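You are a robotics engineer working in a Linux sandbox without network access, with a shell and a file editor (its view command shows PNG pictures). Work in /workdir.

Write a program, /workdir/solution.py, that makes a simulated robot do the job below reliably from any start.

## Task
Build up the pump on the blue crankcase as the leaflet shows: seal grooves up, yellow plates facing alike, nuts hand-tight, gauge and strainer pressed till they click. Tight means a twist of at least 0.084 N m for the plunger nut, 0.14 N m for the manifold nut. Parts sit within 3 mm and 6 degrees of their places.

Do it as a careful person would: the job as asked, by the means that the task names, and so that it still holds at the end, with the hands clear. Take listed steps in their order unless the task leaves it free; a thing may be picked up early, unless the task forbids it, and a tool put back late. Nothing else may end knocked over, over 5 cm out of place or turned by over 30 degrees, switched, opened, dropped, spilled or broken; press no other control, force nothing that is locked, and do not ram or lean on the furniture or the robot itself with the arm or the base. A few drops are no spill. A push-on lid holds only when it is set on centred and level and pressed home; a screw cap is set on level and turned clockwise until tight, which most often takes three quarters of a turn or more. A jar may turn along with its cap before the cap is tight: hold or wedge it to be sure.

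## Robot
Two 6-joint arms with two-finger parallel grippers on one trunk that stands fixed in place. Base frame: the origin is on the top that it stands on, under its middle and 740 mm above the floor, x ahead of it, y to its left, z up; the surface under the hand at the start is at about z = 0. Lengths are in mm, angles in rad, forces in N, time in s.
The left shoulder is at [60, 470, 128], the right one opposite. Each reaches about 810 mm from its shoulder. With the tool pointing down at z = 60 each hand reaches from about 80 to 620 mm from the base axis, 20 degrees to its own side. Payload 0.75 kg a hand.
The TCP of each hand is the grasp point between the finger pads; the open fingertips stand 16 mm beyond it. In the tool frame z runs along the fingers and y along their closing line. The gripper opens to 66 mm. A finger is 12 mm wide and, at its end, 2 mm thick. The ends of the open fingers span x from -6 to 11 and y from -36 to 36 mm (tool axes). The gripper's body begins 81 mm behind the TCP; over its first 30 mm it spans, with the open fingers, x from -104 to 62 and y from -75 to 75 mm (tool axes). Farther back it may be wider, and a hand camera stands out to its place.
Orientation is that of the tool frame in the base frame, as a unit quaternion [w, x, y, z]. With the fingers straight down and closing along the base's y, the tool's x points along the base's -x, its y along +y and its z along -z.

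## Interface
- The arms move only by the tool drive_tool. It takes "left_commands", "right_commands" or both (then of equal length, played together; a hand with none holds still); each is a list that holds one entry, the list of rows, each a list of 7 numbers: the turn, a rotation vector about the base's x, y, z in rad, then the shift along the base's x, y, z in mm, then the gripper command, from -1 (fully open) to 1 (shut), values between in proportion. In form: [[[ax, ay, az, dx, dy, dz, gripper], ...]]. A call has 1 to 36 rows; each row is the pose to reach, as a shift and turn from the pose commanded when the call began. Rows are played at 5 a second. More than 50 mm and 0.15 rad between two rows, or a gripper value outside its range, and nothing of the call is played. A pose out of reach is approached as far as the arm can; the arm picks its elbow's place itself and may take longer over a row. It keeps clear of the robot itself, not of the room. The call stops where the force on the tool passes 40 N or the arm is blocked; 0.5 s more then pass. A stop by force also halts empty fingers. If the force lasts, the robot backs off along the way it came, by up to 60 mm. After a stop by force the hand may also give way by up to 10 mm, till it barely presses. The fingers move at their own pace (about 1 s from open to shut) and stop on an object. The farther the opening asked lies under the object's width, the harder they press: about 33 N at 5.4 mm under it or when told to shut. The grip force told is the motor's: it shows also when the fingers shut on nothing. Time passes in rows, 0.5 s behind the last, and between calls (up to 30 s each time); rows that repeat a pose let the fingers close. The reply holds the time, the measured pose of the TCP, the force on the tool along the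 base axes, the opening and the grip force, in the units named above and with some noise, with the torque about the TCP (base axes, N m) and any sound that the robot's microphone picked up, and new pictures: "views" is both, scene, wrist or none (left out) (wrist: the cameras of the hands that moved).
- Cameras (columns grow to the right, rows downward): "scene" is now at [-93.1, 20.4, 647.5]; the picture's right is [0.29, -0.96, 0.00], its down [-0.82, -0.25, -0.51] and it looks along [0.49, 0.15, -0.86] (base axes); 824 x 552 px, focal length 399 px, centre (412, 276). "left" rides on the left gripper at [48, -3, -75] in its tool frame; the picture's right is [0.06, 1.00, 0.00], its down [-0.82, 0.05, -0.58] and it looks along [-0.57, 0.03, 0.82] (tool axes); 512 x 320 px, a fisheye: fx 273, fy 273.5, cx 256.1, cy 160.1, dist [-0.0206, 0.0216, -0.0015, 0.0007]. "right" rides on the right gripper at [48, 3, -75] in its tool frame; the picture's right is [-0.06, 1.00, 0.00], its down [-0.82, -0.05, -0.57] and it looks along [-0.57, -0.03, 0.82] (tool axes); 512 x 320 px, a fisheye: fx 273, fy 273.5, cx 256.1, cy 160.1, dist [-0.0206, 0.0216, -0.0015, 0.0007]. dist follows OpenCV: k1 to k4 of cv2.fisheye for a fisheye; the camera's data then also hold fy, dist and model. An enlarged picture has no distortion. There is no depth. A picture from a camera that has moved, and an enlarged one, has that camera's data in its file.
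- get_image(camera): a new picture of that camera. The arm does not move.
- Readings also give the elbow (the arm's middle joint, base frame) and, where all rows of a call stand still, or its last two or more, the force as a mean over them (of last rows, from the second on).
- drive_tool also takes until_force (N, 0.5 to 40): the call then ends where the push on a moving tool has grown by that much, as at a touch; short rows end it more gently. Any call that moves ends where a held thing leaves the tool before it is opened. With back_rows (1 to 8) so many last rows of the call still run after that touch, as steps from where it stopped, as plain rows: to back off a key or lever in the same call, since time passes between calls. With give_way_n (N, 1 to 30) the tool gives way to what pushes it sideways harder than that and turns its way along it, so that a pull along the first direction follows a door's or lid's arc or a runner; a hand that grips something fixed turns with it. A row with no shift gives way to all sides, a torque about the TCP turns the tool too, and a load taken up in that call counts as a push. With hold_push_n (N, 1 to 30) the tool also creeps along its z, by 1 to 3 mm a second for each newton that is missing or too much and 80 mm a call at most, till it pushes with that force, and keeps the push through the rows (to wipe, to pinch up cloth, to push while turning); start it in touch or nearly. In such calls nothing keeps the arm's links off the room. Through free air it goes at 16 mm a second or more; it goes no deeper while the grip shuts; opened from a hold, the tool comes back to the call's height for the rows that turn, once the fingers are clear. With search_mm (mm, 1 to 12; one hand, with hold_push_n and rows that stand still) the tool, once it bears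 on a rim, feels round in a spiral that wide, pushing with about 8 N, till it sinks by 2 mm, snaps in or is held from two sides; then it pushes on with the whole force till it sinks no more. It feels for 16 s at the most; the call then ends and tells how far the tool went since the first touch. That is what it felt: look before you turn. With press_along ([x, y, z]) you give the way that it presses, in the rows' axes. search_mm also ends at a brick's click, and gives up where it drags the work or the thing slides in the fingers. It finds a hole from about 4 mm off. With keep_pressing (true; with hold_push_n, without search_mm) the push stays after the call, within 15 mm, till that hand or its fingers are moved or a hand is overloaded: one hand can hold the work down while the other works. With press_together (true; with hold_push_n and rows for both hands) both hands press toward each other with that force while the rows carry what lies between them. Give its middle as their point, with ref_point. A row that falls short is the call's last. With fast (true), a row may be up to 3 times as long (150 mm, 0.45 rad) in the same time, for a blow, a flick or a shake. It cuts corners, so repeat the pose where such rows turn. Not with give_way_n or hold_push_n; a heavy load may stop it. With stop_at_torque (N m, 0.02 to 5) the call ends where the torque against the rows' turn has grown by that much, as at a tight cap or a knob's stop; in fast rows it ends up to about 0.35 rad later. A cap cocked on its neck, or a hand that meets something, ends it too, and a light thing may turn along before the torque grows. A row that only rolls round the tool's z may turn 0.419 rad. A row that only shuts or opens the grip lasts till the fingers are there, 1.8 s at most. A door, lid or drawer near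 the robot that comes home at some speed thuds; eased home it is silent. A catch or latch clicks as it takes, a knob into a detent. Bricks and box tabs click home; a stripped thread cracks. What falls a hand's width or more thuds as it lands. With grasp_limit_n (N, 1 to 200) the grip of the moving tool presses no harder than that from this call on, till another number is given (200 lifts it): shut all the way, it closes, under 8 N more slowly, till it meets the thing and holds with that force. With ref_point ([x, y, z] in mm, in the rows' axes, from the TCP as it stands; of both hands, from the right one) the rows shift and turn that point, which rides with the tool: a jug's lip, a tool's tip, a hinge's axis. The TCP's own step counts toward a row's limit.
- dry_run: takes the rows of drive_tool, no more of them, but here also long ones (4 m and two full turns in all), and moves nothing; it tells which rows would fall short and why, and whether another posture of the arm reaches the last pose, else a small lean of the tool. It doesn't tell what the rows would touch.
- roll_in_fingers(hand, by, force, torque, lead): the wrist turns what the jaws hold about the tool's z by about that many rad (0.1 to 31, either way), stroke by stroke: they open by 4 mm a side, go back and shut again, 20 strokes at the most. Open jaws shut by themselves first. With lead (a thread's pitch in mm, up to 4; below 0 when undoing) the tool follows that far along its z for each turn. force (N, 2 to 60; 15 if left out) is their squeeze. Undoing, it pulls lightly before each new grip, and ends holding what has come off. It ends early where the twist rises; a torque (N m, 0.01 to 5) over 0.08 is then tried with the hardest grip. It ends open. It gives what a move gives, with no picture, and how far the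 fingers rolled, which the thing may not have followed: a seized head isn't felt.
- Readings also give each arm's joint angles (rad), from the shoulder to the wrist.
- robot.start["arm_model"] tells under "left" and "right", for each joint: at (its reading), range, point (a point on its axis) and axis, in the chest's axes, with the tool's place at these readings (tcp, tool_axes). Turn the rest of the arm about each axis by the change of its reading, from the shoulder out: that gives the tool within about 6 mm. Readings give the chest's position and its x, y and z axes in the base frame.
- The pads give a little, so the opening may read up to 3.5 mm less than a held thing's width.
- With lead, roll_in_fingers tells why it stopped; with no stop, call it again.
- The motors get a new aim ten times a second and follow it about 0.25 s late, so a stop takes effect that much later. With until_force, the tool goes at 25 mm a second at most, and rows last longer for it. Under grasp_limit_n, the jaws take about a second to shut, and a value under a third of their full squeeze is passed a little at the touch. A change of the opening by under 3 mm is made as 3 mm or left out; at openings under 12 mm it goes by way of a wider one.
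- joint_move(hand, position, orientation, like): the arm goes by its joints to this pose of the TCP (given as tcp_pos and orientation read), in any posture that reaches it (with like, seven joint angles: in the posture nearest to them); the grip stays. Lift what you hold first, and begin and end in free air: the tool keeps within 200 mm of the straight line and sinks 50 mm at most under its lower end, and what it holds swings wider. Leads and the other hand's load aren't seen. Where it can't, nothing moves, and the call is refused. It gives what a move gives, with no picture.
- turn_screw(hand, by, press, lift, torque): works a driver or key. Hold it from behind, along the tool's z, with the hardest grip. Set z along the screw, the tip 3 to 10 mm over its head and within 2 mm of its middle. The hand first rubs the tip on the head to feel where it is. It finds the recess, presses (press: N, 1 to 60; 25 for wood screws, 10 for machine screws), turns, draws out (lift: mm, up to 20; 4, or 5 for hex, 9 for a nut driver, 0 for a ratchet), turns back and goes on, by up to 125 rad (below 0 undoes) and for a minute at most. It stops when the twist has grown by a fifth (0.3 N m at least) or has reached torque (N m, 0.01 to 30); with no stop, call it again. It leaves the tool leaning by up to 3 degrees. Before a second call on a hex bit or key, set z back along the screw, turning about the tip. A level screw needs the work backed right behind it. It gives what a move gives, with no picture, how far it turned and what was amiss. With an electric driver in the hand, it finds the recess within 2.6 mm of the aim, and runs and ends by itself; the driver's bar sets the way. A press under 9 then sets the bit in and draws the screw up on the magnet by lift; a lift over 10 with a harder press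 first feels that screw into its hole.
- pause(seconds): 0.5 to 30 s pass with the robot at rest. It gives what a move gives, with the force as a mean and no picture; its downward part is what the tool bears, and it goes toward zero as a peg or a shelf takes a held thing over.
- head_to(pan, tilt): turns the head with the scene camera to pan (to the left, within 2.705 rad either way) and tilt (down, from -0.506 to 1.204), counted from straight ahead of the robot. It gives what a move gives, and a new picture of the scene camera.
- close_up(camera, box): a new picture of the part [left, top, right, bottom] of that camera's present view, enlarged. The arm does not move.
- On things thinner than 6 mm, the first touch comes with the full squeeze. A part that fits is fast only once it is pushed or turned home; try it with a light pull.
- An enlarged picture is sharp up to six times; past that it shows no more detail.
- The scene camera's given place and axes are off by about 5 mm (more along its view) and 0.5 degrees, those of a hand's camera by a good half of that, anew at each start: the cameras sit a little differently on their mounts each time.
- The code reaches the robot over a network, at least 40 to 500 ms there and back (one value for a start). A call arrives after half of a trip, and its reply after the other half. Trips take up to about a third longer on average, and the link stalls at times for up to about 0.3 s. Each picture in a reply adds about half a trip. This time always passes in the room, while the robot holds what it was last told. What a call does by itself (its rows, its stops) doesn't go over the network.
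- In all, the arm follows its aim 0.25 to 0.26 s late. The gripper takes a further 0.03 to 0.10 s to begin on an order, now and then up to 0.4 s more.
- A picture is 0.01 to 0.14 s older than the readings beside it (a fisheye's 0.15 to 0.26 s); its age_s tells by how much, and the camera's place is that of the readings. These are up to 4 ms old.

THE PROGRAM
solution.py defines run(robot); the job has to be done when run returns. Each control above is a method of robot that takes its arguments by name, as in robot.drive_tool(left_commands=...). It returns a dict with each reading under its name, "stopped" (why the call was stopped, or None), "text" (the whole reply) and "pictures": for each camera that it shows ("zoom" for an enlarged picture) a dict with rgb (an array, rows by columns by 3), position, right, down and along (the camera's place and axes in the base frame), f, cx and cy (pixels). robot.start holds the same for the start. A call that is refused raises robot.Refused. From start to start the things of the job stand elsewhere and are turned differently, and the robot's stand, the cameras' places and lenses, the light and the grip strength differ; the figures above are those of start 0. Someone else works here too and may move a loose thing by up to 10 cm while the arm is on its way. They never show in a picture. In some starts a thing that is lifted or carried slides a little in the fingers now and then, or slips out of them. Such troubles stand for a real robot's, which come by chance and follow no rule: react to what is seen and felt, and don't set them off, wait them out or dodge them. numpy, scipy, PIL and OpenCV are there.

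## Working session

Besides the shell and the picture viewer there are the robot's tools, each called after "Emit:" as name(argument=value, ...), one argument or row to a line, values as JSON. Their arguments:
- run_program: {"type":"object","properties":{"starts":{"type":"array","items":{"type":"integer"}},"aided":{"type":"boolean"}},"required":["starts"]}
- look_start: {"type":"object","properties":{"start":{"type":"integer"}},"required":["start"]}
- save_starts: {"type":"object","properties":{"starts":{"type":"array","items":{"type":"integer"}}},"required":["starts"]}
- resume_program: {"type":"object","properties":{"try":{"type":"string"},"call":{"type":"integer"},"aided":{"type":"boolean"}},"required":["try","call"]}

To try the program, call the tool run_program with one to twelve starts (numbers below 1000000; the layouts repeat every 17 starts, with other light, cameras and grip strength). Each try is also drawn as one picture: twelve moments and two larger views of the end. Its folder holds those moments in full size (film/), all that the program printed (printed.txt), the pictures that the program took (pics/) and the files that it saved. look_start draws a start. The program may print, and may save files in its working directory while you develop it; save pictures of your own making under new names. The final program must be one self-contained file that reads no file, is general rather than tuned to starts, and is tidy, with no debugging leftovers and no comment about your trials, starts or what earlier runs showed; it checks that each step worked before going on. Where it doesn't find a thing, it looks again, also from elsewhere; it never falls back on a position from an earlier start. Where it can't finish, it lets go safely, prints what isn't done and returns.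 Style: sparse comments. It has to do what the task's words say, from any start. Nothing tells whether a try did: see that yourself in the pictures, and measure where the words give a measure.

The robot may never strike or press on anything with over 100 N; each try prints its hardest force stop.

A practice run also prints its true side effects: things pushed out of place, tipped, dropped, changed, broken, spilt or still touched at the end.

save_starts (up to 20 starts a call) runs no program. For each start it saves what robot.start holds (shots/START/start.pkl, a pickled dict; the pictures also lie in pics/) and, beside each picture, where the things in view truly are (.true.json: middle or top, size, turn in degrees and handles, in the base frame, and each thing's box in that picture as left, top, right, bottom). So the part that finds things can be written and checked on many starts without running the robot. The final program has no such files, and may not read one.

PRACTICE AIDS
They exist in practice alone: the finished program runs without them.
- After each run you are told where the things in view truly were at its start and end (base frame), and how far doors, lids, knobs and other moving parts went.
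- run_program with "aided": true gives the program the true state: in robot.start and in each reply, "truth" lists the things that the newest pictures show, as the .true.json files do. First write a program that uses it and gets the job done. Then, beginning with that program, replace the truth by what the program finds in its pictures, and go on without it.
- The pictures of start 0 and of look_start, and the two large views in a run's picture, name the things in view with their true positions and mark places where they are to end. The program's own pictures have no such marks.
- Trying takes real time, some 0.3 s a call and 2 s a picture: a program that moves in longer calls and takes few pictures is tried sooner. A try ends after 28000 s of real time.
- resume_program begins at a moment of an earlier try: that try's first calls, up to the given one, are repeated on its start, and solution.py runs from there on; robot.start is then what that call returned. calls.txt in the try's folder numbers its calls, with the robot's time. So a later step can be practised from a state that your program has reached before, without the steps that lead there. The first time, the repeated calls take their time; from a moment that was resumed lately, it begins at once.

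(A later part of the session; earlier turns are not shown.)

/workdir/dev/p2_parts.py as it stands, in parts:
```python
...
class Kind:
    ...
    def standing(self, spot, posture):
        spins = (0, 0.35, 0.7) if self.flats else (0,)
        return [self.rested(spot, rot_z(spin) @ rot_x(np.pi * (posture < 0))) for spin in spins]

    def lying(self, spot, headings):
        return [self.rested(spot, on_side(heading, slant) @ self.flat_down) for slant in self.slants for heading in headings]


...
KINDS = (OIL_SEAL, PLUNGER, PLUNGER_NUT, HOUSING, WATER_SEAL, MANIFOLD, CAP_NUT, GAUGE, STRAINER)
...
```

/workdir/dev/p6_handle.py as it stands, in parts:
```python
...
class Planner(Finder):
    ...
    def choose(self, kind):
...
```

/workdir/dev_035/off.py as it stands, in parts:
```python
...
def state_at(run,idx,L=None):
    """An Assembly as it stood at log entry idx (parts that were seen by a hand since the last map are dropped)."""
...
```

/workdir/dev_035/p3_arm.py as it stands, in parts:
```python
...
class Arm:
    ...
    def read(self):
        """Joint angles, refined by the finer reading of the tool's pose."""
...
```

```bash
cd /workdir && cat dev/p7_run.py dev/p8_main.py
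```

```text
# ---------------------------------------------------------------- fitting

PECKS = [(0, 0, 0)] * 2 + [(r * np.cos(a), r * np.sin(a), 0) for r in (1.0, 1.9) for a in r + np.arange(5) * 2.513]
PITCH, FACET = 1.25, np.pi / 3
TIGHT = {PLUNGER_NUT: 0.084, CAP_NUT: 0.14}   # N m
TWIST_DOUBT = 0.11
NUT_GRIP = frame(3 * UP, facing(0)) @ frame(-vec(PAD_MIDDLE, 0, TIP))


class Fitter(Handler):
    """Fits a held part to the pump."""

    def take_aim(self, plan):
        """Brings the part over its seat, and sets its target by the pump as this hand's camera sees it."""
        arm, kind, over = plan.arm, plan.kind, (plan.seat.way + 10) * UP
        aside, relief = 0 * UP, self.relief()
        if kind is MANIFOLD:
            aside = max((self.bench.pump[:3, 0] * x for x in (-80, 80, -50, 50)), key=lambda by: norm(by) / 20
                        + self.rate(arm, shifted(plan.goal, over + by), relief, kind.width, 0))
        self.bring(plan, over + aside)
        view = arm.look(carry(arm.tool(), (15, 0, 60)) - 0.8 * aside, 120)
        for corners in solids(kind.shape, view.tool @ plan.held):
            view.cover(corners)
        pump = self.sight_pump(arm, view, 8, learn=kind is not MANIFOLD)
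        if pump is not None:
            plan.target = pump @ inv(self.bench.pump) @ plan.target
        if kind is MANIFOLD:
            arm.move(shifted(plan.goal, over), pace=12, rest=1)

    def place(self, plan):
        """Puts the held part on its rod or into its hole, as far as it goes with ease, and opens the fingers."""
        arm, kind, seat = plan.arm, plan.kind, plan.seat
        if kind.flats == 6:
            lowest, highest = self.roll_range(arm, plan.target, kind)
            first_turn = min(highest - lowest, np.pi)
            plan.target = plan.target @ frame(R=rot_z((lowest + highest + first_turn) / 2))
        self.take_aim(plan)
        leeway = vec(0.7, 1.5, 0.01, 0.007) if kind is MANIFOLD else EXACT
        for peck in PECKS:
            goal, foot = shifted(plan.goal, peck), plan.held[:3, 3]
            arm.settle(shifted(goal, (seat.way + 2) * UP), foot, leeway)
            left = arm.lower(shifted(goal, (seat.way - seat.bite) * UP), foot, leeway)
            say("  peck", peck, left, arm.width, self.link.reply["time"])  #DBG
            self.check_grip(plan)
            if left < 1.5 and (self.start_thread(plan, first_turn) if kind.flats == 6 else self.slide_home(plan, goal)):
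                break
            arm.move(shifted(goal, (seat.way + 4) * UP), pace=4, rest=1, free=False)
            self.in_hand(plan)
        else:
            raise Trouble(f"the {kind.name} does not go on")
        self.release(plan)

    def slide_home(self, plan, goal):
        """Takes the part on down; presses plugs and the manifold. Returns False if a plug sticks in the mouth of its port."""
        arm, kind, foot, clicks = plan.arm, plan.kind, plan.held[:3, 3], self.link.clicks
        plan.rest = arm.tool() @ plan.held
        if plan.high > 10 and kind not in PLUGS:
            arm.move(shifted(goal, 5 * UP), pace=4, free=False)
        arm.lower(shifted(goal, -2 * UP), foot, ROUGH)
        say("  home", -arm.miss(goal, foot)[2], arm.width, self.link.reply["time"])  #DBG
        for force in (14, 19) if kind in PLUGS else (10,) * (kind is MANIFOLD):
            if self.link.clicks == clicks and self.holds(plan):
                arm.press(force, foot)
                say("  pressed", -arm.miss(goal, foot)[2], arm.width)  #DBG
        plan.clicked, plan.rest = self.link.clicks > clicks, arm.tool() @ plan.held
        if kind in PLUGS and not plan.clicked and plan.high > 4:
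            plan.rest = None
        return plan.rest is not None

    def inspect(self, plan, most=8.0):
        """Whether the hand's camera finds the part on its rod or in its hole, up to most above its seat."""
        arm, kind, seat = plan.arm, plan.kind, plan.seat
        pose, shape = frame(plan.target[:3, 3], self.bench.pump[:3, :3]), kind.shape
        if not kind.flats:
            shape = Shape().join(shape).join(self.pump_shape(), (0, -seat.y, -seat.z), edges=False)
        view = arm.look(carry(pose, UP * (kind.height + most) / 2), 12 + 0.6 * kind.size + most / 2)
        arm.mask_fingers(view)
        starts = [T for high in np.arange(0, most, 2.5) for T in spun(shifted(pose, high * UP), SPINS[:4 if kind.flats == 6 else 1])]
        fit = view.best_fit(shape, starts, (0.4, 0.4, 3, 0.01, 0.01, 0.3 if kind.flats == 6 else 0.01))
        keep("seated", view, fit=fit.pose, share=fit.share, kind=kind.name, arm=arm.name, width=arm.width, seat=SEATS.index(seat), at=pose, filled=[SEATS.index(s) for s in self.filled])  #DBG
        say("  seated", carry(inv(pose), fit.pose[:3, 3]), fit.share, fit.count)  #DBG
        if fit.share > 0.5:
            plan.rest = fit.pose
        return fit.share > 0.5

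    def tamp(self, plan, force):
        """Presses the part down with the fingertips, and feels how high it then sits."""
        arm, seat = plan.arm, plan.seat
        top = carry(plan.target, UP * plan.kind.height)
        tip, R = vec(PAD_MIDDLE, 0, TIP), arm.tool()[:3, :3]
        goal = frame(top, turn_onto(R[:, 2], -UP) @ R) @ frame(-tip)
        if self.rate(arm, goal, self.relief(), seat.span, 20, top[2]) == -np.inf:
            goal = frame(top, R) @ frame(-tip)
            goal = shifted(goal, UP * (top[2] - lowest_tip(goal, seat.span)))
        hover = shifted(goal, (max(0, plan.high) + 5) * UP)
        arm.move(hover, pace=5, rest=1, free=False)
        arm.settle(hover, tip, vec(1.2, 2, 0.02, 0.05))
        arm.jaws(seat.span, 2, grasp_limit_n=30)
        arm.lower(shifted(goal, -3 * UP), tip, NEAT * (1, 2, 0.7, 1))
        say("  before tamp", -arm.miss(goal, tip)[2], arm.width)  #DBG
        arm.press(force, tip)
        plan.rest = shifted(plan.target, -arm.miss(goal, tip)[2] * UP)
        say("  after tamp", plan.high, arm.width)  #DBG

    def withdraw(self, plan):
        self.release(plan)
        self.rise(plan.arm, max(plan.seat.entry, top_of(plan.kind, plan.rest)) + 8)

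    def look_over(self, plan):
        """Takes the fingers off the part and looks for it, at its seat and then all along its way."""
        self.withdraw(plan)
        return self.inspect(plan) or self.inspect(plan, plan.seat.way + 6)

    def press_home(self, plan):
        """Presses seals home, plugs till they click, and other parts if they are not seen to be down."""
        kind, felt = plan.kind, np.inf
        for force in (0, 10, 16, 21):
            if force:
                clicks = self.link.clicks
                self.tamp(plan, force + 4 * (kind in PLUGS and force < 20))
                felt, plan.clicked = plan.high, plan.clicked or self.link.clicks > clicks
            seen = self.look_over(plan)
            down = seen and plan.high < (4 if kind is MANIFOLD else 2.2) or abs(felt) < 1.8 and not (seen and plan.high > 4)
            if kind in PLUGS and plan.clicked or kind not in PLUGS and down and (force or kind not in GROOVES):
                return
            if not seen and felt < -3:
                plan.rest = None
                raise Trouble(f"the {kind.name} is not at its seat")
            if not seen and not force:
                plan.rest = shifted(plan.target, (max(0, plan.high) + 6) * UP)
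        if kind not in PLUGS or not (seen and down):
            self.take_off(plan)
            raise Trouble(f"the {kind.name} does not go home")

    def take_off(self, plan):
        """Grips a part that is stuck on its way, so that it can be put back on the table."""
        arm, kind = plan.arm, plan.kind
        pose = shifted(plan.target, max(0, plan.high) * UP)
        goal, pad = pose @ plan.grip, carry(inv(plan.grip), UP * kind.hold)
        arm.move(shifted(goal, UP * max(3, -arm.miss(goal, pad)[2])), pace=8, rest=1, free=False)
        arm.lower(goal, pad, NEAT)
        arm.jaws(0, 3, grasp_limit_n=max(6, kind.squeeze))
        plan.held, plan.rest = inv(arm.tool()) @ pose, None

    # Nuts.

    def roll_range(self, arm, nut, kind):
        """The widest range of angles through which the open hand can roll round a nut."""
        relief, posts, fingers = self.relief(), self.pump_shape(), finger_points(kind.width + 9, 1.5)
        angles = arm.sign * arm.joints(nut @ NUT_GRIP)[5] + np.arange(-2.7, 2.71, 0.06)
        rooms = []
        for T in (pose @ NUT_GRIP for pose in spun(nut, angles)):
            clear = arm.reaches(T) and relief.room(arm, T, kind.width + 9, floor=STUD_TOP + 4) > 3
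            rooms.append(posts.clearance(carry(inv(self.bench.pump) @ shifted(T, -2.5 * UP), fingers)) if clear else -1)
        for least in (2.5, 1.5, 0):
            runs = [list(run) for free, run in itertools.groupby(range(len(angles)), lambda k: rooms[k] > least) if free]
            widest = max(runs, key=lambda run: len(run) - 0.05 * abs(np.mean(run) - len(angles) / 2), default=[])
            if len(widest) > 23:
                return angles[widest[0]], angles[widest[-1]]
        raise Trouble(f"there is no room to turn the {kind.name}")

    def roll_path(self, arm, nut, grip, first, last, step):
        angles = np.linspace(first, last, int(abs(last - first) / step) + 2)[1:]
        return [arm.joints(pose @ grip) for pose in spun(nut, angles)]

    def start_thread(self, plan, angle):
        """Gives the nut its first turn, and tries with a light pull whether the thread has taken."""
        arm, foot = plan.arm, plan.held[:3, 3]
        nut, lead = shifted(plan.target, (plan.seat.way - plan.seat.bite - 0.5) * UP), arm.strain(3, foot)
        arm.play(arm.spaced([q + lead for q in self.roll_path(arm, nut, inv(plan.held), 0, -angle, 0.12)]))
        self.check_grip(plan)
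        low, slack = arm.tool(), arm.q.copy()
        arm.play(arm.spaced([slack] + [slack + arm.strain(-force, foot) for force in (1, 2, 3, 4, 4)]))
        risen = arm.tool()[2, 3] - low[2, 3]
        say("  first turn", angle, "at", (low @ plan.held)[2, 3] - nut[2, 3], "pull", risen, arm.width, arm.reading("wrist_force"))  #DBG
        if risen > 4:
            return False
        plan.rest = frame(carry(low, foot), rot_z(yaw_of(low @ plan.held)))
        return True

    def turn_nut(self, plan, nut, first, last, feel):
        """Grips the nut and turns it. With feel, it ends where the twist has grown or the nut forces the fingers apart.

        Returns the angle reached and why it ended early."""
        arm = plan.arm
        if not feel:
            aims = [arm.aim] + arm.spaced(self.roll_path(arm, nut, NUT_GRIP, first, last, 0.12))
            stopped = arm.play(aims, [1.0] * len(aims))
            plan.twists.append(arm.reading("wrist_torque")[2])
            return last, stopped
        arm.jaws(0)
        narrowest, angle = arm.width, first
        for ahead in np.linspace(first, last, int((first - last) / 0.3) + 2)[1:]:
            stopped, angle = arm.play(arm.spaced(self.roll_path(arm, nut, NUT_GRIP, angle, ahead, 0.1))), ahead
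            plan.twists.append(arm.reading("wrist_torque")[2])
            say("      feel", round(angle, 2), plan.twists[-1], arm.width, arm.reading("gripper_force"), stopped and stopped[-50:-37], np.median(plan.twists))  #DBG
            if plan.twists[-1] - np.median(plan.twists) > TIGHT[plan.kind] + TWIST_DOUBT:
                return angle, FIRM
            if stopped or arm.width > narrowest + 0.5:
                return angle, stopped or SLIPPED
            narrowest = min(narrowest, arm.width)
        return angle, None

    def screw_down(self, plan):
        """Turns the nut till the twist is well over what is asked, or till it forces the fingers apart thrice running."""
        arm, kind, home = plan.arm, plan.kind, plan.target
        lowest, highest = self.roll_range(arm, home, kind)
        span = FACET * np.clip((highest - lowest) // FACET, 1, 3)
        end = max(lowest, (lowest + highest - span) / 2)
        left, flats, foot = plan.high, yaw_of(inv(home) @ plan.rest), inv(NUT_GRIP)[:3, 3]
        slips, since = 0, np.inf
        say("  range", lowest, highest, "left", left)  #DBG
        for stroke in range(70):
            first = flats + FACET * np.floor((min(highest, end + span + FACET / 2) + 1e-6 - flats) / FACET)
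            nut, now = shifted(home, max(0, left) * UP), arm.sign * (arm.joints(home @ NUT_GRIP)[5] - arm.q[5])
            above = shifted(nut, UP * max(0, -arm.miss(nut @ NUT_GRIP, foot)[2] - 2))
            arm.follow(self.roll_path(arm, above, NUT_GRIP, now, first, 0.125), 1, True, kind.width + 9.5)
            arm.settle(nut @ frame(R=rot_z(first)) @ NUT_GRIP, foot, vec(1.6, 1.4, 0.03, 0.08))
            if stroke % 4 == 1 and left > 1 and self.inspect(plan, plan.seat.way):
                left = plan.high - 1
            feel = slips or left < 0.4 + PITCH * (first - end) / (2 * np.pi)
            last, stopped = self.turn_nut(plan, nut, first, max(lowest, min(end, first - 1.2)) if feel else end, feel)
            left, since = left - PITCH * (first - last) / (2 * np.pi), since + first - last
            say("  stroke", stroke, round(first, 2), round(last, 2), "left", round(left, 2), stopped and stopped[-13:], arm.width, arm.miss(nut @ frame(R=rot_z(last)) @ NUT_GRIP, foot)[:3], self.link.reply["time"])  #DBG
            flats = last + (0.25 if stopped else FACET / 2 * (arm.width > 0.945 * kind.width + 0.9))
            if stopped == FIRM:
                return
            if stopped and SLIPPED not in stopped or arm.width < 0.75 * kind.width and not stopped:
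                raise Trouble(f"the {kind.name} could not be turned")
            if stopped:
                slips, since = slips * (since < 1.8) + 1, 0
            slips *= since < 1.8
            if slips == 3:
                return
        raise Trouble(f"the {kind.name} does not come tight")

    def tighten(self, plan):
        for _ in range(3):
            self.screw_down(plan)
            self.withdraw(plan)
            if not self.inspect(plan, plan.seat.way):
                raise Trouble(f"the {plan.kind.name} is not on its thread")
            if plan.high < 1.8:
                return
        if plan.high > 3:
            raise Trouble(f"the {plan.kind.name} does not go home")


# ---------------------------------------------------------------- the job

MOST_STEPS, MOST_SETBACKS, MOST_SEARCHES = 80, 24, 8


class Assembly(Fitter):
    """Takes the leaflet's steps in their order, and mends what goes wrong on the way."""

    def __init__(self, robot):
        super().__init__(robot)
        self.surveyed = False
        self.under_way = None
        self.lost_near, self.searches = None, 0

    def free_hand(self, plan):
        """After a setback: a part still held goes back to where it came from, and the hand rises clear."""
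        arm, kind, seat = plan.arm, plan.kind, plan.seat
        plan.part.failed.append((arm, plan.lean))
        hand = carry(arm.tool(), TIP * UP)
        at_seat = seat is not None and (plan.rest is not None or norm((hand - plan.target[:3, 3])[:2]) < 12 and hand[2] > DECK - 10)
        holding, was_held = plan.rest is None and self.holds(plan), plan.held is not None
        if not holding:
            self.release(plan)
        self.rise(arm, max(hand[2] + 10, (seat.entry + 10 if at_seat else 10) + kind.height * holding + 10))
        if holding:
            plan.target, plan.seat = plan.source, None
            self.set_down(plan)
        elif at_seat:
            self.travel(arm, self.above(Part(kind, shifted(plan.target, seat.way * UP)), plan.target @ plan.grip, 8))
            if not self.inspect(plan, seat.way + 6) and kind.flats == 6:
                plan.rest = None
        if plan.rest is None:
            self.under_way = None
            if not holding:
                self.lost_near = hand * (1, 1, 0)
                self.dropped |= {kind} if was_held or at_seat else set()

    def step(self):
        if not self.surveyed:
            self.survey()
            self.surveyed = True
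        if self.under_way:
            self.free_hand(self.under_way)
        kind = self.empty[0].kind
        if self.under_way is None:
            if self.lacking(kind, 0) > 0 and (self.lost_near is not None or all(part.kind is not kind for part in self.parts)):
                self.searches += 1
                self.search(kind, self.bench.pump[:3, 3] if self.lost_near is None else self.lost_near)
            self.lost_near = None
            self.under_way = self.choose(kind)
            self.pick(self.under_way)
            (self.place if self.under_way.seat else self.set_down)(self.under_way)
        plan = self.under_way
        if plan.seat:
            (self.tighten if kind.flats == 6 else self.press_home)(plan)
            self.empty.remove(plan.seat)
            self.filled.append(plan.seat)
            say("DONE", kind.name, plan.seat.y, "high", plan.high, "t", self.link.reply["time"], clock())  #DBG
        self.under_way = None

    def build(self):
        """Returns why the pump could not be finished, or None."""
        setbacks = 0
        for _ in range(MOST_STEPS):
            try:
                self.step()
            except Trouble as trouble:
                say("TROUBLE", trouble, self.link.reply["time"], clock())  #DBG
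                setbacks += 1
                if setbacks > MOST_SETBACKS or self.searches > MOST_SEARCHES:
                    return str(trouble)
            if not self.empty:
                return None
        return "it took too many steps"

    def leave(self):
        """Puts down what is still held, and takes the hands clear."""
        steps = [lambda: self.under_way and self.free_hand(self.under_way)]
        for step in steps + [lambda arm=arm: self.park(arm) for arm in self.arms]:
            try:
                step()
            except Trouble as trouble:
                print(f"While leaving off: {trouble}.")


def run(robot):
    job = Assembly(robot)
    reason = job.build()
    job.leave()
    if reason:
        print(f"Not done ({reason}):", ", ".join(seat.kind.name for seat in job.empty))
```

```bash
cd /workdir && cat dev/drop.py dev/dbg.py dev/mkdbg.sh dev/build.py; cat tmp/sum.py tmp/s.sh
```

```text
# drop test harness
TRUTH=[None]
_keep=keep
def keep(tag,view,**kw): _keep(tag,view,truth=TRUTH[0],victim=VICTIM[0],**kw)
VICTIM=[None]; FUSE=[None]
_ask=Link.ask
def ask(self,control,**a):
    r=_ask(self,control,**a)
    if control in('close_up','get_image'): TRUTH[0]=r.get('truth')
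    return r
Link.ask=ask
_play=Arm.play
def play(self,aims,grips=None,**o):
    if FUSE[0] is not None and self.grip>.99 and grips is None:
        if FUSE[0]<len(aims):
            n=FUSE[0]; FUSE[0]=None; a=(aims+aims[-1:]*3)[:n+3]; w=self.width
            _play(self,a,[1.0]*n+[grip_for(min(66,w+12))]*3); _play(self,[a[-1]]*3,[1.0]*3)
            say('INJECTED drop at',self.tool()[:3,3]); return 'stopped: the held thing left the tool'
        FUSE[0]-=len(aims)
    return _play(self,aims,grips,**o)
Arm.play=play
Assembly.note=note
OTHERS=[]
_nc=Assembly.next_carry
def next_carry(self,parts,seats): return _nc(self,[p for p in parts if p not in OTHERS],seats[:1])
Assembly.next_carry=next_carry
class Enough(Exception): pass
_bring=Assembly.bring; ARMED=[None]
def bring(self,plan,by):
    if ARMED[0] is not None:
        r=self.route(plan.arm,shifted(plan.goal,by),plan.arm.width,carry(plan.held,plan.kind.hull))
        n=len([q for a,b in zip([plan.arm.tool()]+r,r) for q in plan.arm.path(a,b,32.)])
        FUSE[0]=int(ARMED[0]*n); ARMED[0]=None
    _bring(self,plan,by)
    if plan.seat and plan.kind.flats==6: raise Enough
Assembly.bring=bring
def drops(robot):
    job=Assembly(robot); job.survey(); job.surveyed=True
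    start=int(re.search(r'start(\d+)',os.getcwd()).group(1)); rng=np.random.default_rng(start); rod=start%3
    order=[rod,3+rod,6+rod,9+rod,12+rod,15,18,19,16]
    if start in MODES: order=MODES[start]; job.empty=list(SEATS)
    for k in order:
        seat=SEATS[k]; kind=seat.kind; VICTIM[0]=kind.name; mine=[p for p in job.parts if p.kind is kind]
        job.empty=[seat]+[s for s in SEATS if s.kind is kind and s is not seat][:len(mine)-1]; OTHERS[:]=[]
        if not mine: continue
        try: victim=job.choose(kind).part
        except Trouble as t: say('RESULT',kind.name,'cannot start',t); continue
        OTHERS[:]=[p for p in mine if p is not victim]; ARMED[0]=None if kind is MANIFOLD or start in MODES else rng.uniform(0,.9)
        job.searches=0; why=[]; t0=job.link.reply['time']; res='FAILED'
        for n in range(9):
            try:
                job.step()
                if seat in job.filled: res='placed'; break
            except Enough: res='brought'; break
            except Trouble as t:
                say('TROUBLE',t,job.link.reply['time'],clock()); why.append(str(t)[-28:])
                if job.searches>=2 and 'gripped' in str(t) or 'found' in str(t) or why[-2:]==[why[-1]]*2 and 'gripped' in str(t): break
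        say('RESULT',kind.name,res,round(job.link.reply['time']-t0),why); ARMED[0]=FUSE[0]=None
        if job.under_way:
            try: job.free_hand(job.under_way)
            except Trouble as t: say('cleanup',t)
            job.under_way=None
        job.lost_near=None
    job.leave()
def run(robot):
    r=Counting(robot)
    try: drops(r)
    except SystemExit: pass
    except Exception: say(traceback.format_exc()); print(traceback.format_exc()[-1500:])
    say('END calls',r.n,clock())
    print(' '.join(l.split('[')[0][7:].strip()+';' for l in open('say.txt') if l.startswith(('RESULT','WALL'))))


import pickle, time, os, re, traceback
np.set_printoptions(precision=2, suppress=True, linewidth=200)
T0=time.time(); LIMIT=float(@LIMIT@)
MODES=@MODES@
def clock(): return '[wall %d cpu %d]'%(time.time()-T0,time.process_time())
def say(*a):
    with open('say.txt','a') as f: print(*[round(float(x),3) if isinstance(x,(float,np.floating)) else x for x in a],file=f)
NKEPT=[0]
def keep(tag,view,**kw):
    with open('log.pkl','ab') as f: pickle.dump(dict(tag=tag,jpg=cv2.imencode('.jpg',view.rgb,[1,95])[1],f=view.f,centre=view.centre,pose=view.pose,q=getattr(view,'q',None),tool=getattr(view,'tool',None),**kw),f)
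    if tag not in('note',): say('      #%d %s'%(NKEPT[0],tag))
    NKEPT[0]+=1
def probe_nut(job,plan,left):
    if not PROBE[0]: return
    rest=plan.rest
    ok=job.inspect(plan,plan.seat.way); say('  PROBE left',left,'seen',plan.high if ok else None); plan.rest=rest
PROBE=[False]
class Counting:
    def __init__(s,robot): s._r=robot; s.start=robot.start; s.n=0
    def __getattr__(s,k):
        if k.startswith('__'): raise AttributeError(k)
        f=getattr(s._r,k)
        if k=='Refused': return f
        def g(**kw):
            if time.time()-T0>LIMIT: say('WALL CLOCK GUARD'); raise SystemExit('wall clock guard')
            s.n+=1; r=f(**kw)
            if r.get('stopped'): say('  STOPPED',s.n,k,r['stopped'])
            odd=[l for l in r.get('text','').split('\n') if l.strip() and not l.startswith(('time','left_','right_','chest','head','left joints','right joints','stopped','stops so far'))]
            if odd and k not in('close_up','get_image','head_to'): say('  TEXT',s.n,k,odd)
            return r
        return g
_survey=Assembly.survey
def survey(self):
    _survey(self)
    m=re.search(r'start(\d+)',os.getcwd()); mode=MODES.get(int(m.group(1))) if m else None
    say('cwd',os.getcwd(),'mode',mode)
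    if mode and "drops" not in globals(): self.empty=[SEATS[k] for k in mode]; PROBE[0]=True
Assembly.survey=survey
_note=Assembly.note
def note(self,view,kinds,tumbled):
    others=[p for p in self.parts if not any(s.kind is p.kind for s in self.empty)]
    _note(self,view,kinds,tumbled); self.parts+=[p for p in others if p not in self.parts]
if MODES: Assembly.note=note
_run=run
def run(robot):
    r=Counting(robot)
    try: _run(r)
    except SystemExit: pass
    except Exception: say(traceback.format_exc()); print(traceback.format_exc()[-1500:])
    import resource; say('END calls',r.n,clock(),'MB',resource.getrusage(0).ru_maxrss//1024)
    print(''.join(l for l in open('say.txt') if l.startswith(('TROUBLE','END','WALL')))[-900:])
#!/bin/bash
# usage: dev/mkdbg.sh LIMIT 'MODES' [extra files]
cd /workdir; L=$1; M=$2; shift; shift
sed -e "s/@LIMIT@/$L/" -e "s/@MODES@/$M/" dev/dbg.py > tmp/dbg_now.py
python dev/build.py tmp/dbg_now.py "$@"
import sys,re
# usage: build.py [final] [extra files...]
args=sys.argv[1:]; final='final' in args; extra=[a for a in args if a!='final']
parts=['dev/p1_core.py','dev/p2_parts.py','dev/p3_arm.py']
import os
for f in ('dev/p4_bench.py','dev/p4b_spot.py','dev/p5_job.py','dev/p6_handle.py','dev/p7_run.py','dev/p8_main.py'):
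    if os.path.exists(f): parts.append(f)
src=''.join(open(f).read() for f in parts+extra)
if final: src=''.join(l for l in src.splitlines(True) if not l.rstrip().endswith('#DBG'))
compile(src,'solution.py','exec')
open('solution.py','w').write(src); print(len(src.splitlines()),'lines')
# per run: for each nut the last twist minus baseline (cNm) and how it ended; heights; snaps
import sys,re,glob
for r in sorted(glob.glob(f'/workdir/runs/{sys.argv[1]}_start*'),key=lambda r:int(r.split('start')[1])):
    nuts=[];H=[];ex=[];end='';snaps=0;tr=[];stops=0
    for l in open(r+'/say.txt'):
        if l.startswith('PLAN'): ex=[]
        if l.startswith('      feel'): w=l.split(); ex.append(float(w[2])-float(w[-1]))
        if l.startswith('  stroke'): end='T' if ' tight ' in l else 'S'
        if 'heard' in l: snaps+='snap' in l or 'click' in l; tr+=['thud']*('thud' in l)+['CRACK']*('crack' in l)
        if 'STOPPED' in l and 'force' in l: tr.append('force')
        if l.startswith('TROUBLE'): tr.append(l[12:].split(' [')[0][-30:].rsplit(' ',1)[0])
        if l.startswith('DONE'):
            h=float(l.split('high')[1].split()[0]); H.append(h)
            if 'nut' in l: nuts.append('%d%s'%(100*max(ex),end))
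    print(r.split('_')[-1],len(H),'nuts',' '.join(nuts),'high %.1f..%.1f'%(min(H or [0]),max(H or [0])),'snaps',snaps,tr[:5])
#!/bin/bash
cut -c1-${W:-190} /workdir/runs/$1/say.txt | grep -v '^ *#' | grep -v "    lower" | grep -v "    settled" | grep -v "      feel" | sed 's/np.float64//g; s/; the commanded pose is now the measured one//; s/(the readings are from after the stop)//'
```

```bash
cd /workdir && cat dev/off.py; cat tmp/t8.py; cat tmp/f1.py; grep -n "housing\|TROUBLE" runs/035_start36/say.txt | head -50 | cut -c1-220
```

```text
# offline helpers: exec this to get the solution's namespace
import os,pickle,json,glob,sys,time
for _f in ('p1_core','p2_parts','p3_arm','p4_bench','p4b_spot','p5_job','p6_handle','p7_run','p8_main'):
    if os.path.exists(f'/workdir/dev/{_f}.py'): exec(compile(open(f'/workdir/dev/{_f}.py').read(),_f,'exec'))
def say(*a): pass
def keep(*a,**k): pass
def clock(): return ''
def probe_nut(*a): pass
np.set_printoptions(precision=2,suppress=True,linewidth=200)
def draw(view,items,k=1,text=None):
    im=cv2.resize(view.rgb[:,:,::-1],None,fx=k,fy=k,interpolation=cv2.INTER_CUBIC)
    for shape,pose,col in items:
        _,uv,_=view.trace(shape,pose)
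        if not len(uv): continue
        for p,s in zip(uv,view.shows(uv)):
            if np.abs(p).max()<5000: cv2.circle(im,(int((p[0]+.5)*k*16-8),int((p[1]+.5)*k*16-8)),12,col if s else (128,128,128),-1,cv2.LINE_AA,4)
    if text: cv2.putText(im,text,(3,14),0,.5,(0,255,255),1)
    return im
def sheet(ims,cols,H=None,out='/workdir/tmp/o.png'):
    H=H or ims[0].shape[0]
    ims=[cv2.resize(i,(int(i.shape[1]*H/i.shape[0]),H),interpolation=cv2.INTER_AREA) for i in ims]
    rows=[np.hstack(ims[k:k+cols]) for k in range(0,len(ims),cols)]; W=max(r.shape[1] for r in rows)
    cv2.imwrite(out,np.vstack([np.pad(r,((0,0),(0,W-r.shape[1]),(0,0))) for r in rows]))
def loadpic(f):
    p=json.load(open(f+'.json')); p['rgb']=cv2.imread(f+'.png')[:,:,::-1].copy(); return p
def loadlog(run):
    L=[]
    with open(f'/workdir/runs/{run}/log.pkl','rb') as f:
        while True:
            try: x=pickle.load(f)
            except Exception: break
            L+=x if isinstance(x,list) else [x]
    return L
def view_of(l):
    v=View(dict(rgb=cv2.imdecode(l['jpg'],1),f=l['f'],cx=l['centre'][0]+.5,cy=l['centre'][1]+.5),l['pose']); v.q,v.tool=l['q'],l['tool']; return v
class FakeRobot:
    def __init__(s,start=0): s.start=pickle.load(open(f'/workdir/shots/{start}/start.pkl','rb'))
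def truth(s): return json.load(open(f'/workdir/shots/{s%17}/pics/000_scene.true.json'))['things']
def all_edges(shape,eye):
    h=shape.hides; shape.hides=lambda p,e,slack=.25: np.zeros(len(p),bool)
    P,T=shape.edges(eye); del shape.hides
    return P,T,~shape.hides(P,eye)
def bundle(make,G,items,free,rounds=(8,5,3,2,2),spread=(10,10,10,.1,.1,.1),quiet=False):
    """items: list of [view,pose,(prior)]; refines the named entries of G"""
    G=dict(G); S=np.diag(1/np.array(spread,float)**2)
    for reach in rounds:
        base=make(G); vs=[make({**G,k:G[k]+1e-4}) for k in free]; A=np.eye(len(free))*.3; b=np.zeros(len(free)); shares=[]
        for it in items:
            view=it[0]; prior=it[2] if len(it)>2 else None
            f=view.fit(base,it[1],spread,prior=prior,reaches=(reach,)); it[1]=f.pose; shares.append(f.share)
            tc=inv(view.pose)@f.pose; eye=inv(tc)[:3,3]; P,T,seen=all_edges(base,eye); loc=carry(tc,P); uv=view.pixels(loc)
            al=view.pixels(carry(tc,P+.01*T))-uv; al/=np.linalg.norm(al,axis=1,keepdims=True)+1e-12; n=np.c_[-al[:,1],al[:,0]]
            off,st=view.nearest_edges(uv,n,reach); w=st*seen*view.shows(uv)/(1+(off/max(.6,reach/2.5))**2)
            pull=(np.c_[n,-(n*loc[:,:2]).sum(1)/loc[:,2]]*view.f/loc[:,2:])@tc[:3,:3]; Jp=np.c_[pull,np.cross(P,pull)]
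            Jg=np.array([((lambda Q: Q-P if len(Q)==len(P) else 0*P)(all_edges(v,eye)[0])*pull).sum(1)/1e-4 for v in vs]).T
            Hpp=Jp.T@(Jp*w[:,None])+S; Hpg=Jp.T@(Jg*w[:,None]); K=np.linalg.solve(Hpp,Hpg).T
            gp=Jp.T@(w*off)+(S@nudge_of(inv(f.pose)@prior) if prior is not None else 0)
            A+=Jg.T@(Jg*w[:,None])-K@Hpg; b+=Jg.T@(w*off)-K@gp
        d=np.linalg.solve(A,b)
        for k,x in zip(free,d): G[k]+=x
    if not quiet: print('share %.3f'%np.mean(shares),{k:(round(float(G[k]),2),round(float(s),2)) for k,s in zip(free,np.sqrt(np.diag(np.linalg.inv(A))))})
    return G
def load_ck(path):
    G=globals()
    class U(pickle.Unpickler):
        def persistent_load(s,i): return G[i[1:]] if i[0]=='C' else [k for k in G.values() if isinstance(k,Kind) and k.name==i[1:]][0]
    return U(open('/workdir/runs/'+path,'rb')).load()[1]
def state_at(run,idx,L=None):
    """An Assembly as it stood at log entry idx (parts that were seen by a hand since the last map are dropped)."""
    L=L or loadlog(run); s=int(run.split('start')[1])%17; job=Assembly(FakeRobot(s)); K={k.name:k for k in KINDS}
    w=max(i for i in range(idx+1) if L[i]['tag']=='wide'); W=L[w]
    job.bench.pump=W['pump']; job.bench.wide=view_of(W); job.strangers=Relief(np.float32(W['heights']))
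    for a,e in zip(job.arms,W['errors']): a.errors=e
    job.parts=[Part(K[n],p,m) for n,p,m in W['parts']]; filled=list(W['filled']); last=None
    for l in L[w:idx+1]:
        if l['tag']=='see': last=l
        if l['tag']=='held' and last is not None:
            job.parts=[p for p in job.parts if norm(p.pose[:3,3]-last['fit'][:3,3])>15]; last=None
        if l['tag']=='seated' and l['seat'] not in filled: filled.append(l['seat'])
    job.filled=[SEATS[k] for k in filled]; job.empty=[x for x in SEATS if x not in job.filled]
    for a in job.arms: a.q=a.joints(frame(a.shoulder+(200,0,172),facing(0))); a.aim=a.q.copy(); job.parked.add(a)
    if L[idx].get('arm'):
        a=job.arms[L[idx]['arm']=='right']; a.q=L[idx]['q']; a.aim=a.q.copy(); a.width=L[idx]['width']; job.parked.discard(a)
    return job
exec(open('/workdir/dev/off.py').read())
# planning for tumbled parts
def say(*a): print('   ',*a[:8])
job=state_at('032_start11',26); job.link.reply=dict(job.link.reply)
for kind in (OIL_SEAL,PLUNGER,PLUNGER_NUT,HOUSING,WATER_SEAL,CAP_NUT,GAUGE):
  for posture in (-1,0):
    part=[p for p in job.parts if p.kind is kind][0]; others=[p for p in job.parts if p.kind is kind and p is not part]; old=part.pose
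    keep_parts=job.parts; job.parts=[p for p in job.parts if p not in others]
    part.pose=part.level_pose()@kind.end_for_end@frame() if posture else lying_poses(kind,part.middle)[2]
    if posture: part.pose=frame(old[:3,3]+UP*kind.height,rot_x(np.pi))
    t=time.time(); print(kind.name,posture,part.posture)
    try: job.choose(kind)
    except Trouble as e: print('    ',e)
    print('    t %.1f'%(time.time()-t)); part.pose=old; job.parts=keep_parts
exec(open('/workdir/dev/off.py').read())
def mk(s):
    L=loadlog(f'012_start{s}'); w=Assembly(FakeRobot(s)); w.bench.pump=L[0]['pump']
    def vw(l): v=view_of(l); v.pose=shifted(v.pose,2*UP); return v
    w.bench.wide=vw(L[0]); w.bench.overview=lambda: vw(L[0]); t=time.time()
    for l in L:
        if l['tag'] in('tile','behind'):
            kinds=[k for k in KINDS if w.lacking(k)>0]
            if kinds: w.note(vw(l),kinds,False)
    tr=truth(s)
    miss=[(x['name'],x['centre']) for x in tr if not any(p.kind.name==x['name'] and norm(np.array(x['centre'][:2])-p.middle[:2])<22 for p in w.parts)]
    print(s,'%.0fs'%(time.time()-t),' '.join('%s%.2f'%(p.kind.name.split()[-1][:2],p.merit) for p in sorted(w.parts,key=lambda p:KINDS.index(p.kind))),'lack',[(k.name,w.lacking(k,0)) for k in KINDS if w.lacking(k,0)],'miss',miss)
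    w.strangers=w.bench.map_strangers(w.things()); w.calibrated=set(w.arms)
    return w
def dry(w):
    t=time.time(); out=[]
    for _ in range(45):
        if not w.empty: break
        k=w.empty[0].kind
        try: p=w.choose(k)
        except Trouble as e:
            out.append('FAIL(%s %s)'%(e,[x.middle[:2].round() for x in w.parts if x.kind is k])); s=w.empty.pop(0); w.filled.append(s); continue
        out.append('%s%s:%s%.1f/%.0f'%('' if p.seat else '>',k.name.split()[-1][:2],p.arm.name[0],p.lean,p.merit))
        if p.seat:
            if k.flats==6: a,b=w.roll_range(p.arm,p.target,k); out[-1]+="[%.0f]"%np.degrees(b-a)
            w.parts.remove(p.part); w.empty.remove(p.seat); w.filled.append(p.seat)
        else: p.part.pose=p.target
    print('   %.0fs'%(time.time()-t),' '.join(out))
if __name__=='__main__':
    for s in map(int,sys.argv[1:]): dry(mk(s))
21:SURVEY [277.94   6.65   0.  ] 0.001 [('pump manifold', 436.0, -275.0, np.float64(0.94)), ('oil seal', 206.0, 43.0, np.float64(1.0)), ('seal housing', 154.0, -120.0, np.float64(0.98)), ('water seal', 385.0, 73.0, np.fl
23:PLAN seal housing [ 154.31 -120.04    5.97] -> -42.0 right lean 0 merit 17.4 bold 0 t 130.4 [wall 114 cpu 18]
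24:PLAN seal housing [ 154.31 -120.04    5.97] -> -42.0 right lean 0 merit 17.4 bold 0 t 130.4 [wall 116 cpu 19]
26:  see seal housing [ 155.22 -124.35   -0.97] moved [ 0.91 -4.31 -0.94] 0.797
28:  see seal housing [ 155.7  -124.19   -1.02] moved [ 0.48  0.15 -0.05] 0.84
32:TROUBLE the fingers do not get round the seal housing 149.3 [wall 128 cpu 21]
33:PLAN seal housing [ 155.7  -124.2     4.98] -> -42.0 right lean 0.2 merit 13.6 bold 0 t 152.2 [wall 133 cpu 22]
35:  see seal housing [ 157.99 -123.85   -0.69] moved [2.29 0.35 0.33] 0.826
37:  see seal housing [ 158.19 -124.21   -0.23] moved [ 0.2  -0.37  0.46] 0.928
41:TROUBLE the fingers do not get round the seal housing 165.2 [wall 144 cpu 23]
42:PLAN seal housing [ 158.2  -124.22    5.77] -> -42.0 left lean 0.4 merit 12.372 bold 0 t 168.0 [wall 150 cpu 24]
44:  see seal housing [ 151.42 -119.36    0.28] moved [-6.78  4.85  0.51] 0.907
46:  see seal housing [ 151.51 -119.92   -0.32] moved [ 0.1  -0.56 -0.6 ] 0.953
75:DONE seal housing -42.0 high -0.759 t 232.5 [wall 194 cpu 27]
76:RESULT seal housing placed 102 ['t get round the seal housing', 't get round the seal housing']
77:PLAN seal housing [ 220.12 -160.22    6.02] -> 0.0 right lean 0 merit 15.188 bold 0 t 232.5 [wall 195 cpu 27]
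78:PLAN seal housing [ 220.12 -160.22    6.02] -> 0.0 right lean 0 merit 15.188 bold 0 t 232.5 [wall 196 cpu 28]
80:  see seal housing [ 219.6  -163.27   -0.63] moved [-0.52 -3.05 -0.65] 0.831
82:  see seal housing [ 220.07 -163.45   -1.19] moved [ 0.48 -0.18 -0.56] 0.843
86:TROUBLE the fingers do not get round the seal housing 254.2 [wall 206 cpu 29]
87:PLAN seal housing [ 220.08 -163.46    4.81] -> 0.0 right lean 0.2 merit 13.6 bold 0 t 257.0 [wall 210 cpu 30]
89:  see seal housing [ 222.1  -164.46   -0.92] moved [ 2.02 -1.01  0.27] 0.804
91:  see seal housing [ 222.17 -164.54   -0.45] moved [ 0.07 -0.08  0.47] 0.913
95:TROUBLE the fingers do not get round the seal housing 267.9 [wall 216 cpu 31]
96:PLAN seal housing [ 222.17 -164.55    5.55] -> 0.0 right lean -0.2 merit 10.849 bold 0 t 270.7 [wall 220 cpu 32]
98:  see seal housing [ 219.   -161.47   -0.96] moved [-3.16  3.08 -0.51] 0.795
100:  see seal housing [ 219.41 -161.29   -0.87] moved [0.4  0.18 0.09] 0.904
104:TROUBLE the fingers do not get round the seal housing 287.5 [wall 231 cpu 33]
105:PLAN seal housing [ 219.41 -161.29    5.13] -> 0.0 right lean 0 merit 6.188 bold 0 t 290.3 [wall 235 cpu 34]
107:  see seal housing [ 219.76 -163.86   -0.75] moved [ 0.36 -2.57  0.13] 0.803
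109:  see seal housing [ 219.8  -163.5    -1.13] moved [ 0.04  0.35 -0.38] 0.883
113:TROUBLE the fingers do not get round the seal housing 305.5 [wall 247 cpu 36]
114:PLAN seal housing [ 219.8  -163.51    4.87] -> 0.0 right lean -0.4 merit 4.792 bold 0 t 308.3 [wall 252 cpu 37]
116:  see seal housing [ 220.55 -161.3    -1.42] moved [ 0.75  2.21 -0.29] 0.917
118:  see seal housing [ 220.32 -161.15   -1.07] moved [-0.23  0.15  0.34] 1.0
122:TROUBLE the fingers do not get round the seal housing 327.2 [wall 265 cpu 39]
123:PLAN seal housing [ 220.32 -161.15    4.93] -> 0.0 right lean 0.2 merit 2.6 bold 0 t 330.1 [wall 269 cpu 40]
125:  see seal housing [ 222.23 -164.47   -0.83] moved [ 1.91 -3.32  0.25] 0.844
127:  see seal housing [ 221.99 -164.4    -0.55] moved [-0.24  0.07  0.28] 0.912
131:TROUBLE the fingers do not get round the seal housing 347.9 [wall 281 cpu 41]
132:PLAN seal housing [ 221.99 -164.41    5.45] -> 0.0 right lean -0.2 merit -0.151 bold 0 t 350.8 [wall 286 cpu 42]
134:  see seal housing [ 218.87 -161.38   -1.28] moved [-3.11  3.02 -0.73] 0.792
136:  see seal housing [ 219.44 -161.12   -1.21] moved [0.57 0.26 0.07] 0.888
140:TROUBLE the fingers do not get round the seal housing 367.7 [wall 299 cpu 44]
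141:PLAN seal housing [ 219.44 -161.12    4.79] -> 0.0 right lean 0.4 merit -4.0 bold 0 t 370.5 [wall 303 cpu 45]
143:  see seal housing [ 224.88 -164.44   -0.16] moved [ 5.44 -3.32  1.06] 0.878
145:  see seal housing [ 224.66 -164.37    0.45] moved [-0.21  0.07  0.61] 0.952
149:TROUBLE the fingers do not get round the seal housing 388.3 [wall 317 cpu 46]
150:PLAN seal housing [ 224.67 -164.39    6.45] -> 0.0 right lean 0 merit -6.812 bold 0 t 391.1 [wall 323 cpu 47]
152:  see seal housing [ 219.01 -163.27    0.43] moved [-5.65  1.11 -0.02] 0.861
```

```bash
cd /workdir && cat > tmp/t8.py <<'E'
exec(open('/workdir/dev/off.py').read())
def say(*a): print('   ',*a[:8])
job=state_at('032_start11',26); job.link.reply=dict(job.link.reply)
kinds=[KINDS[int(a)] for a in sys.argv[1:]]
for kind in kinds:
  part=[p for p in job.parts if p.kind is kind][0]; old=part.pose; mid=part.middle
  for pose in kind.standing(mid,-1)[:1]+kind.lying(mid,[0.7]):
    others=[p for p in job.parts if p.kind is kind and p is not part]
    keep_parts=job.parts; job.parts=[p for p in job.parts if p not in others]
    part.pose=pose
    t=time.time(); print(kind.name,part.posture,part.pose[:3,2])
    try: job.choose(kind)
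    except Trouble as e: print('    ',e)
    print('    t %.1f'%(time.time()-t)); part.pose=old; job.parts=keep_parts
E
export OMP_NUM_THREADS=1; (timeout 500 python tmp/t8.py 0 1 2 3 > tmp/a.txt 2>&1 & timeout 500 python tmp/t8.py 4 6 7 8 > tmp/b.txt 2>&1; wait); cat tmp/a.txt tmp/b.txt | cut -c1-150
```

```text
oil seal -1 [ 0. -0. -1.]
    PLAN oil seal [164.46 364.5    4.5 ] -> [162.75 -26.1   11.95] left lean -2.3
    t 7.4
oil seal 0 [0.76 0.64 0.  ]
    PLAN oil seal [164.46 364.5   11.95] -> 0.0 left lean -0.75
    t 1.3
ceramic plunger -1 [ 0. -0. -1.]
    PLAN ceramic plunger [418.42 121.12  15.  ] -> [172.5  -87.99   7.93] right lean -2.24
    t 1.1
ceramic plunger 0 [0.76 0.64 0.  ]
    PLAN ceramic plunger [418.42 121.12   7.93] -> -42.0 left lean -0.9
    t 0.4
plunger nut -1 [ 0. -0. -1.]
    PLAN plunger nut [393.03 174.97   3.  ] -> [146.85  65.46   7.51] left lean -2.3
    t 1.5
plunger nut 0 [0.76 0.64 0.  ]
    PLAN plunger nut [393.03 174.97   6.5 ] -> [168.15 -24.54   7.51] left lean -1.57
    t 11.1
seal housing -1 [ 0. -0. -1.]
    PLAN seal housing [436.29 -41.69   6.  ] -> [165.   -39.    13.95] right lean -2.24
    t 1.9
seal housing 0 [0.76 0.64 0.  ]
    PLAN seal housing [436.29 -41.69  13.95] -> 42.0 left lean -1.2
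    t 1.1
water seal -1 [ 0. -0. -1.]
    PLAN water seal [380.7   25.36   4.65] -> [136.2   -4.49  11.95] right lean -2.24
    t 2.0
water seal 0 [0.76 0.64 0.  ]
    PLAN water seal [380.7   25.36  11.95] -> -42.0 left lean -0.9
    t 0.5
manifold nut -1 [ 0. -0. -1.]
    PLAN manifold nut [ 144.58 -130.61    4.15] -> [145.18  68.36  10.97] left lean -2.3
    t 1.9
manifold nut 0 [0.76 0.64 0.  ]
    PLAN manifold nut [ 144.58 -130.61    9.5 ] -> [169.83 -21.64  10.97] right lean -1.57
    t 11.6
gauge -1 [ 0. -0. -1.]
    PLAN gauge [161.36 264.39   9.6 ] -> [173.28 -60.91  20.42] right lean -2.24
    t 2.2
gauge 0 [0.76 0.64 0.  ]
    PLAN gauge [161.36 264.39  20.42] -> -21 left lean -1.2
    t 0.5
gauge 0 [0.61 0.51 0.61]
    PLAN gauge [161.36 264.39  22.69] -> -21 left lean -0.9
    t 0.4
strainer -1 [ 0. -0. -1.]
    PLAN strainer [355.73  90.42  10.5 ] -> [145.08 -41.5   10.65] right lean -2.24
    t 5.3
strainer 0 [0.76 0.64 0.  ]
    PLAN strainer [355.73  90.42  10.65] -> 21 left lean -0.9
    t 0.4
```

```bash
cd /workdir && cat tmp/j2.py tmp/j.py; dev/mkdbg.sh 2000 '{19:[9,10,11],36:[9,10,11],53:[9,10,11],70:[9,10,11],22:[15,18,19],23:[15,18,19],39:[15,18,19],40:[15,18,19]}' dev/drop.py
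```

```text
exec(open('/workdir/dev/off.py').read())
ims=[]
for a in sys.argv[1:]:
    run,w,what=a.split(':')
    L=loadlog(run); W=[i for i,l in enumerate(L) if l['tag']=='wide']; job=state_at(run,W[1],L); old=job.parts
    kind=[k for k in KINDS if w in k.name][0]; found=[]
    for i,l in enumerate(L[:W[1]]):
        if l['tag']=='note':
            v=view_of(l)
            if v.q is not None: job.arms[0].mask_fingers(v,66)
            for c in solids(job.pump_shape(),job.bench.pump): v.cover(c,1)
            found+=[(p,v,i) for p in spot_parts(v,kind,v.tints(),int(kind is not STRAINER),job.in_area)]
    true=[p for p in old if p.kind is kind]
    p,v,i=max([f for f in found if all(norm((f[0].middle-t.middle)[:2])>=15 for t in true)==(what=='F')],key=lambda f:f[0].merit)
    o=min(old,key=lambda o:norm(o.middle-p.middle)); print(a,i,p.middle,round(p.merit,2),'nearest',o.kind.name,round(o.merit,2),round(norm((o.middle-p.middle)[:2])))
    ims.append(cv2.getRectSubPix(draw(v,[(kind.shape,p.pose,(0,0,255))],2),(250,250),tuple(2*v.project(p.middle))))
sheet(ims,7,250)
# regression of survey detection on logged tiles: best merits per kind, and the best surplus (false) one
exec(open('/workdir/dev/off.py').read())
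for run in sys.argv[2:]:
    L=loadlog(run); W=[i for i,l in enumerate(L) if l['tag']=='wide']; job=state_at(run,W[1],L); old=job.parts; job.parts=[]; out=[]
    for kind in [k for k in KINDS if any(w in k.name for w in sys.argv[1].split(','))]:
        found=[]
        for l in L[:W[1]]:
            if l['tag']=='note':
                v=view_of(l)
                if v.q is not None: job.arms[0].mask_fingers(v,66)
                for c in solids(job.pump_shape(),job.bench.pump): v.cover(c,1)
                found+=spot_parts(v,kind,v.tints(),int(kind is not STRAINER),job.in_area)
        true=[p for p in old if p.kind is kind]
        m=[max([q.merit for q in found if norm((q.middle-p.middle)[:2])<15],default=0) for p in true]
        f=max([q.merit for q in found if all(norm((q.middle-p.middle)[:2])>=15 for p in true)],default=0)
        out.append(kind.name[:9]+' '+' '.join('%.2f(%.2f)'%(a,p.merit) for a,p in zip(m,true))+' F%.2f'%f)
    print(run[4:],' | '.join(out),flush=True)
2217 lines
```

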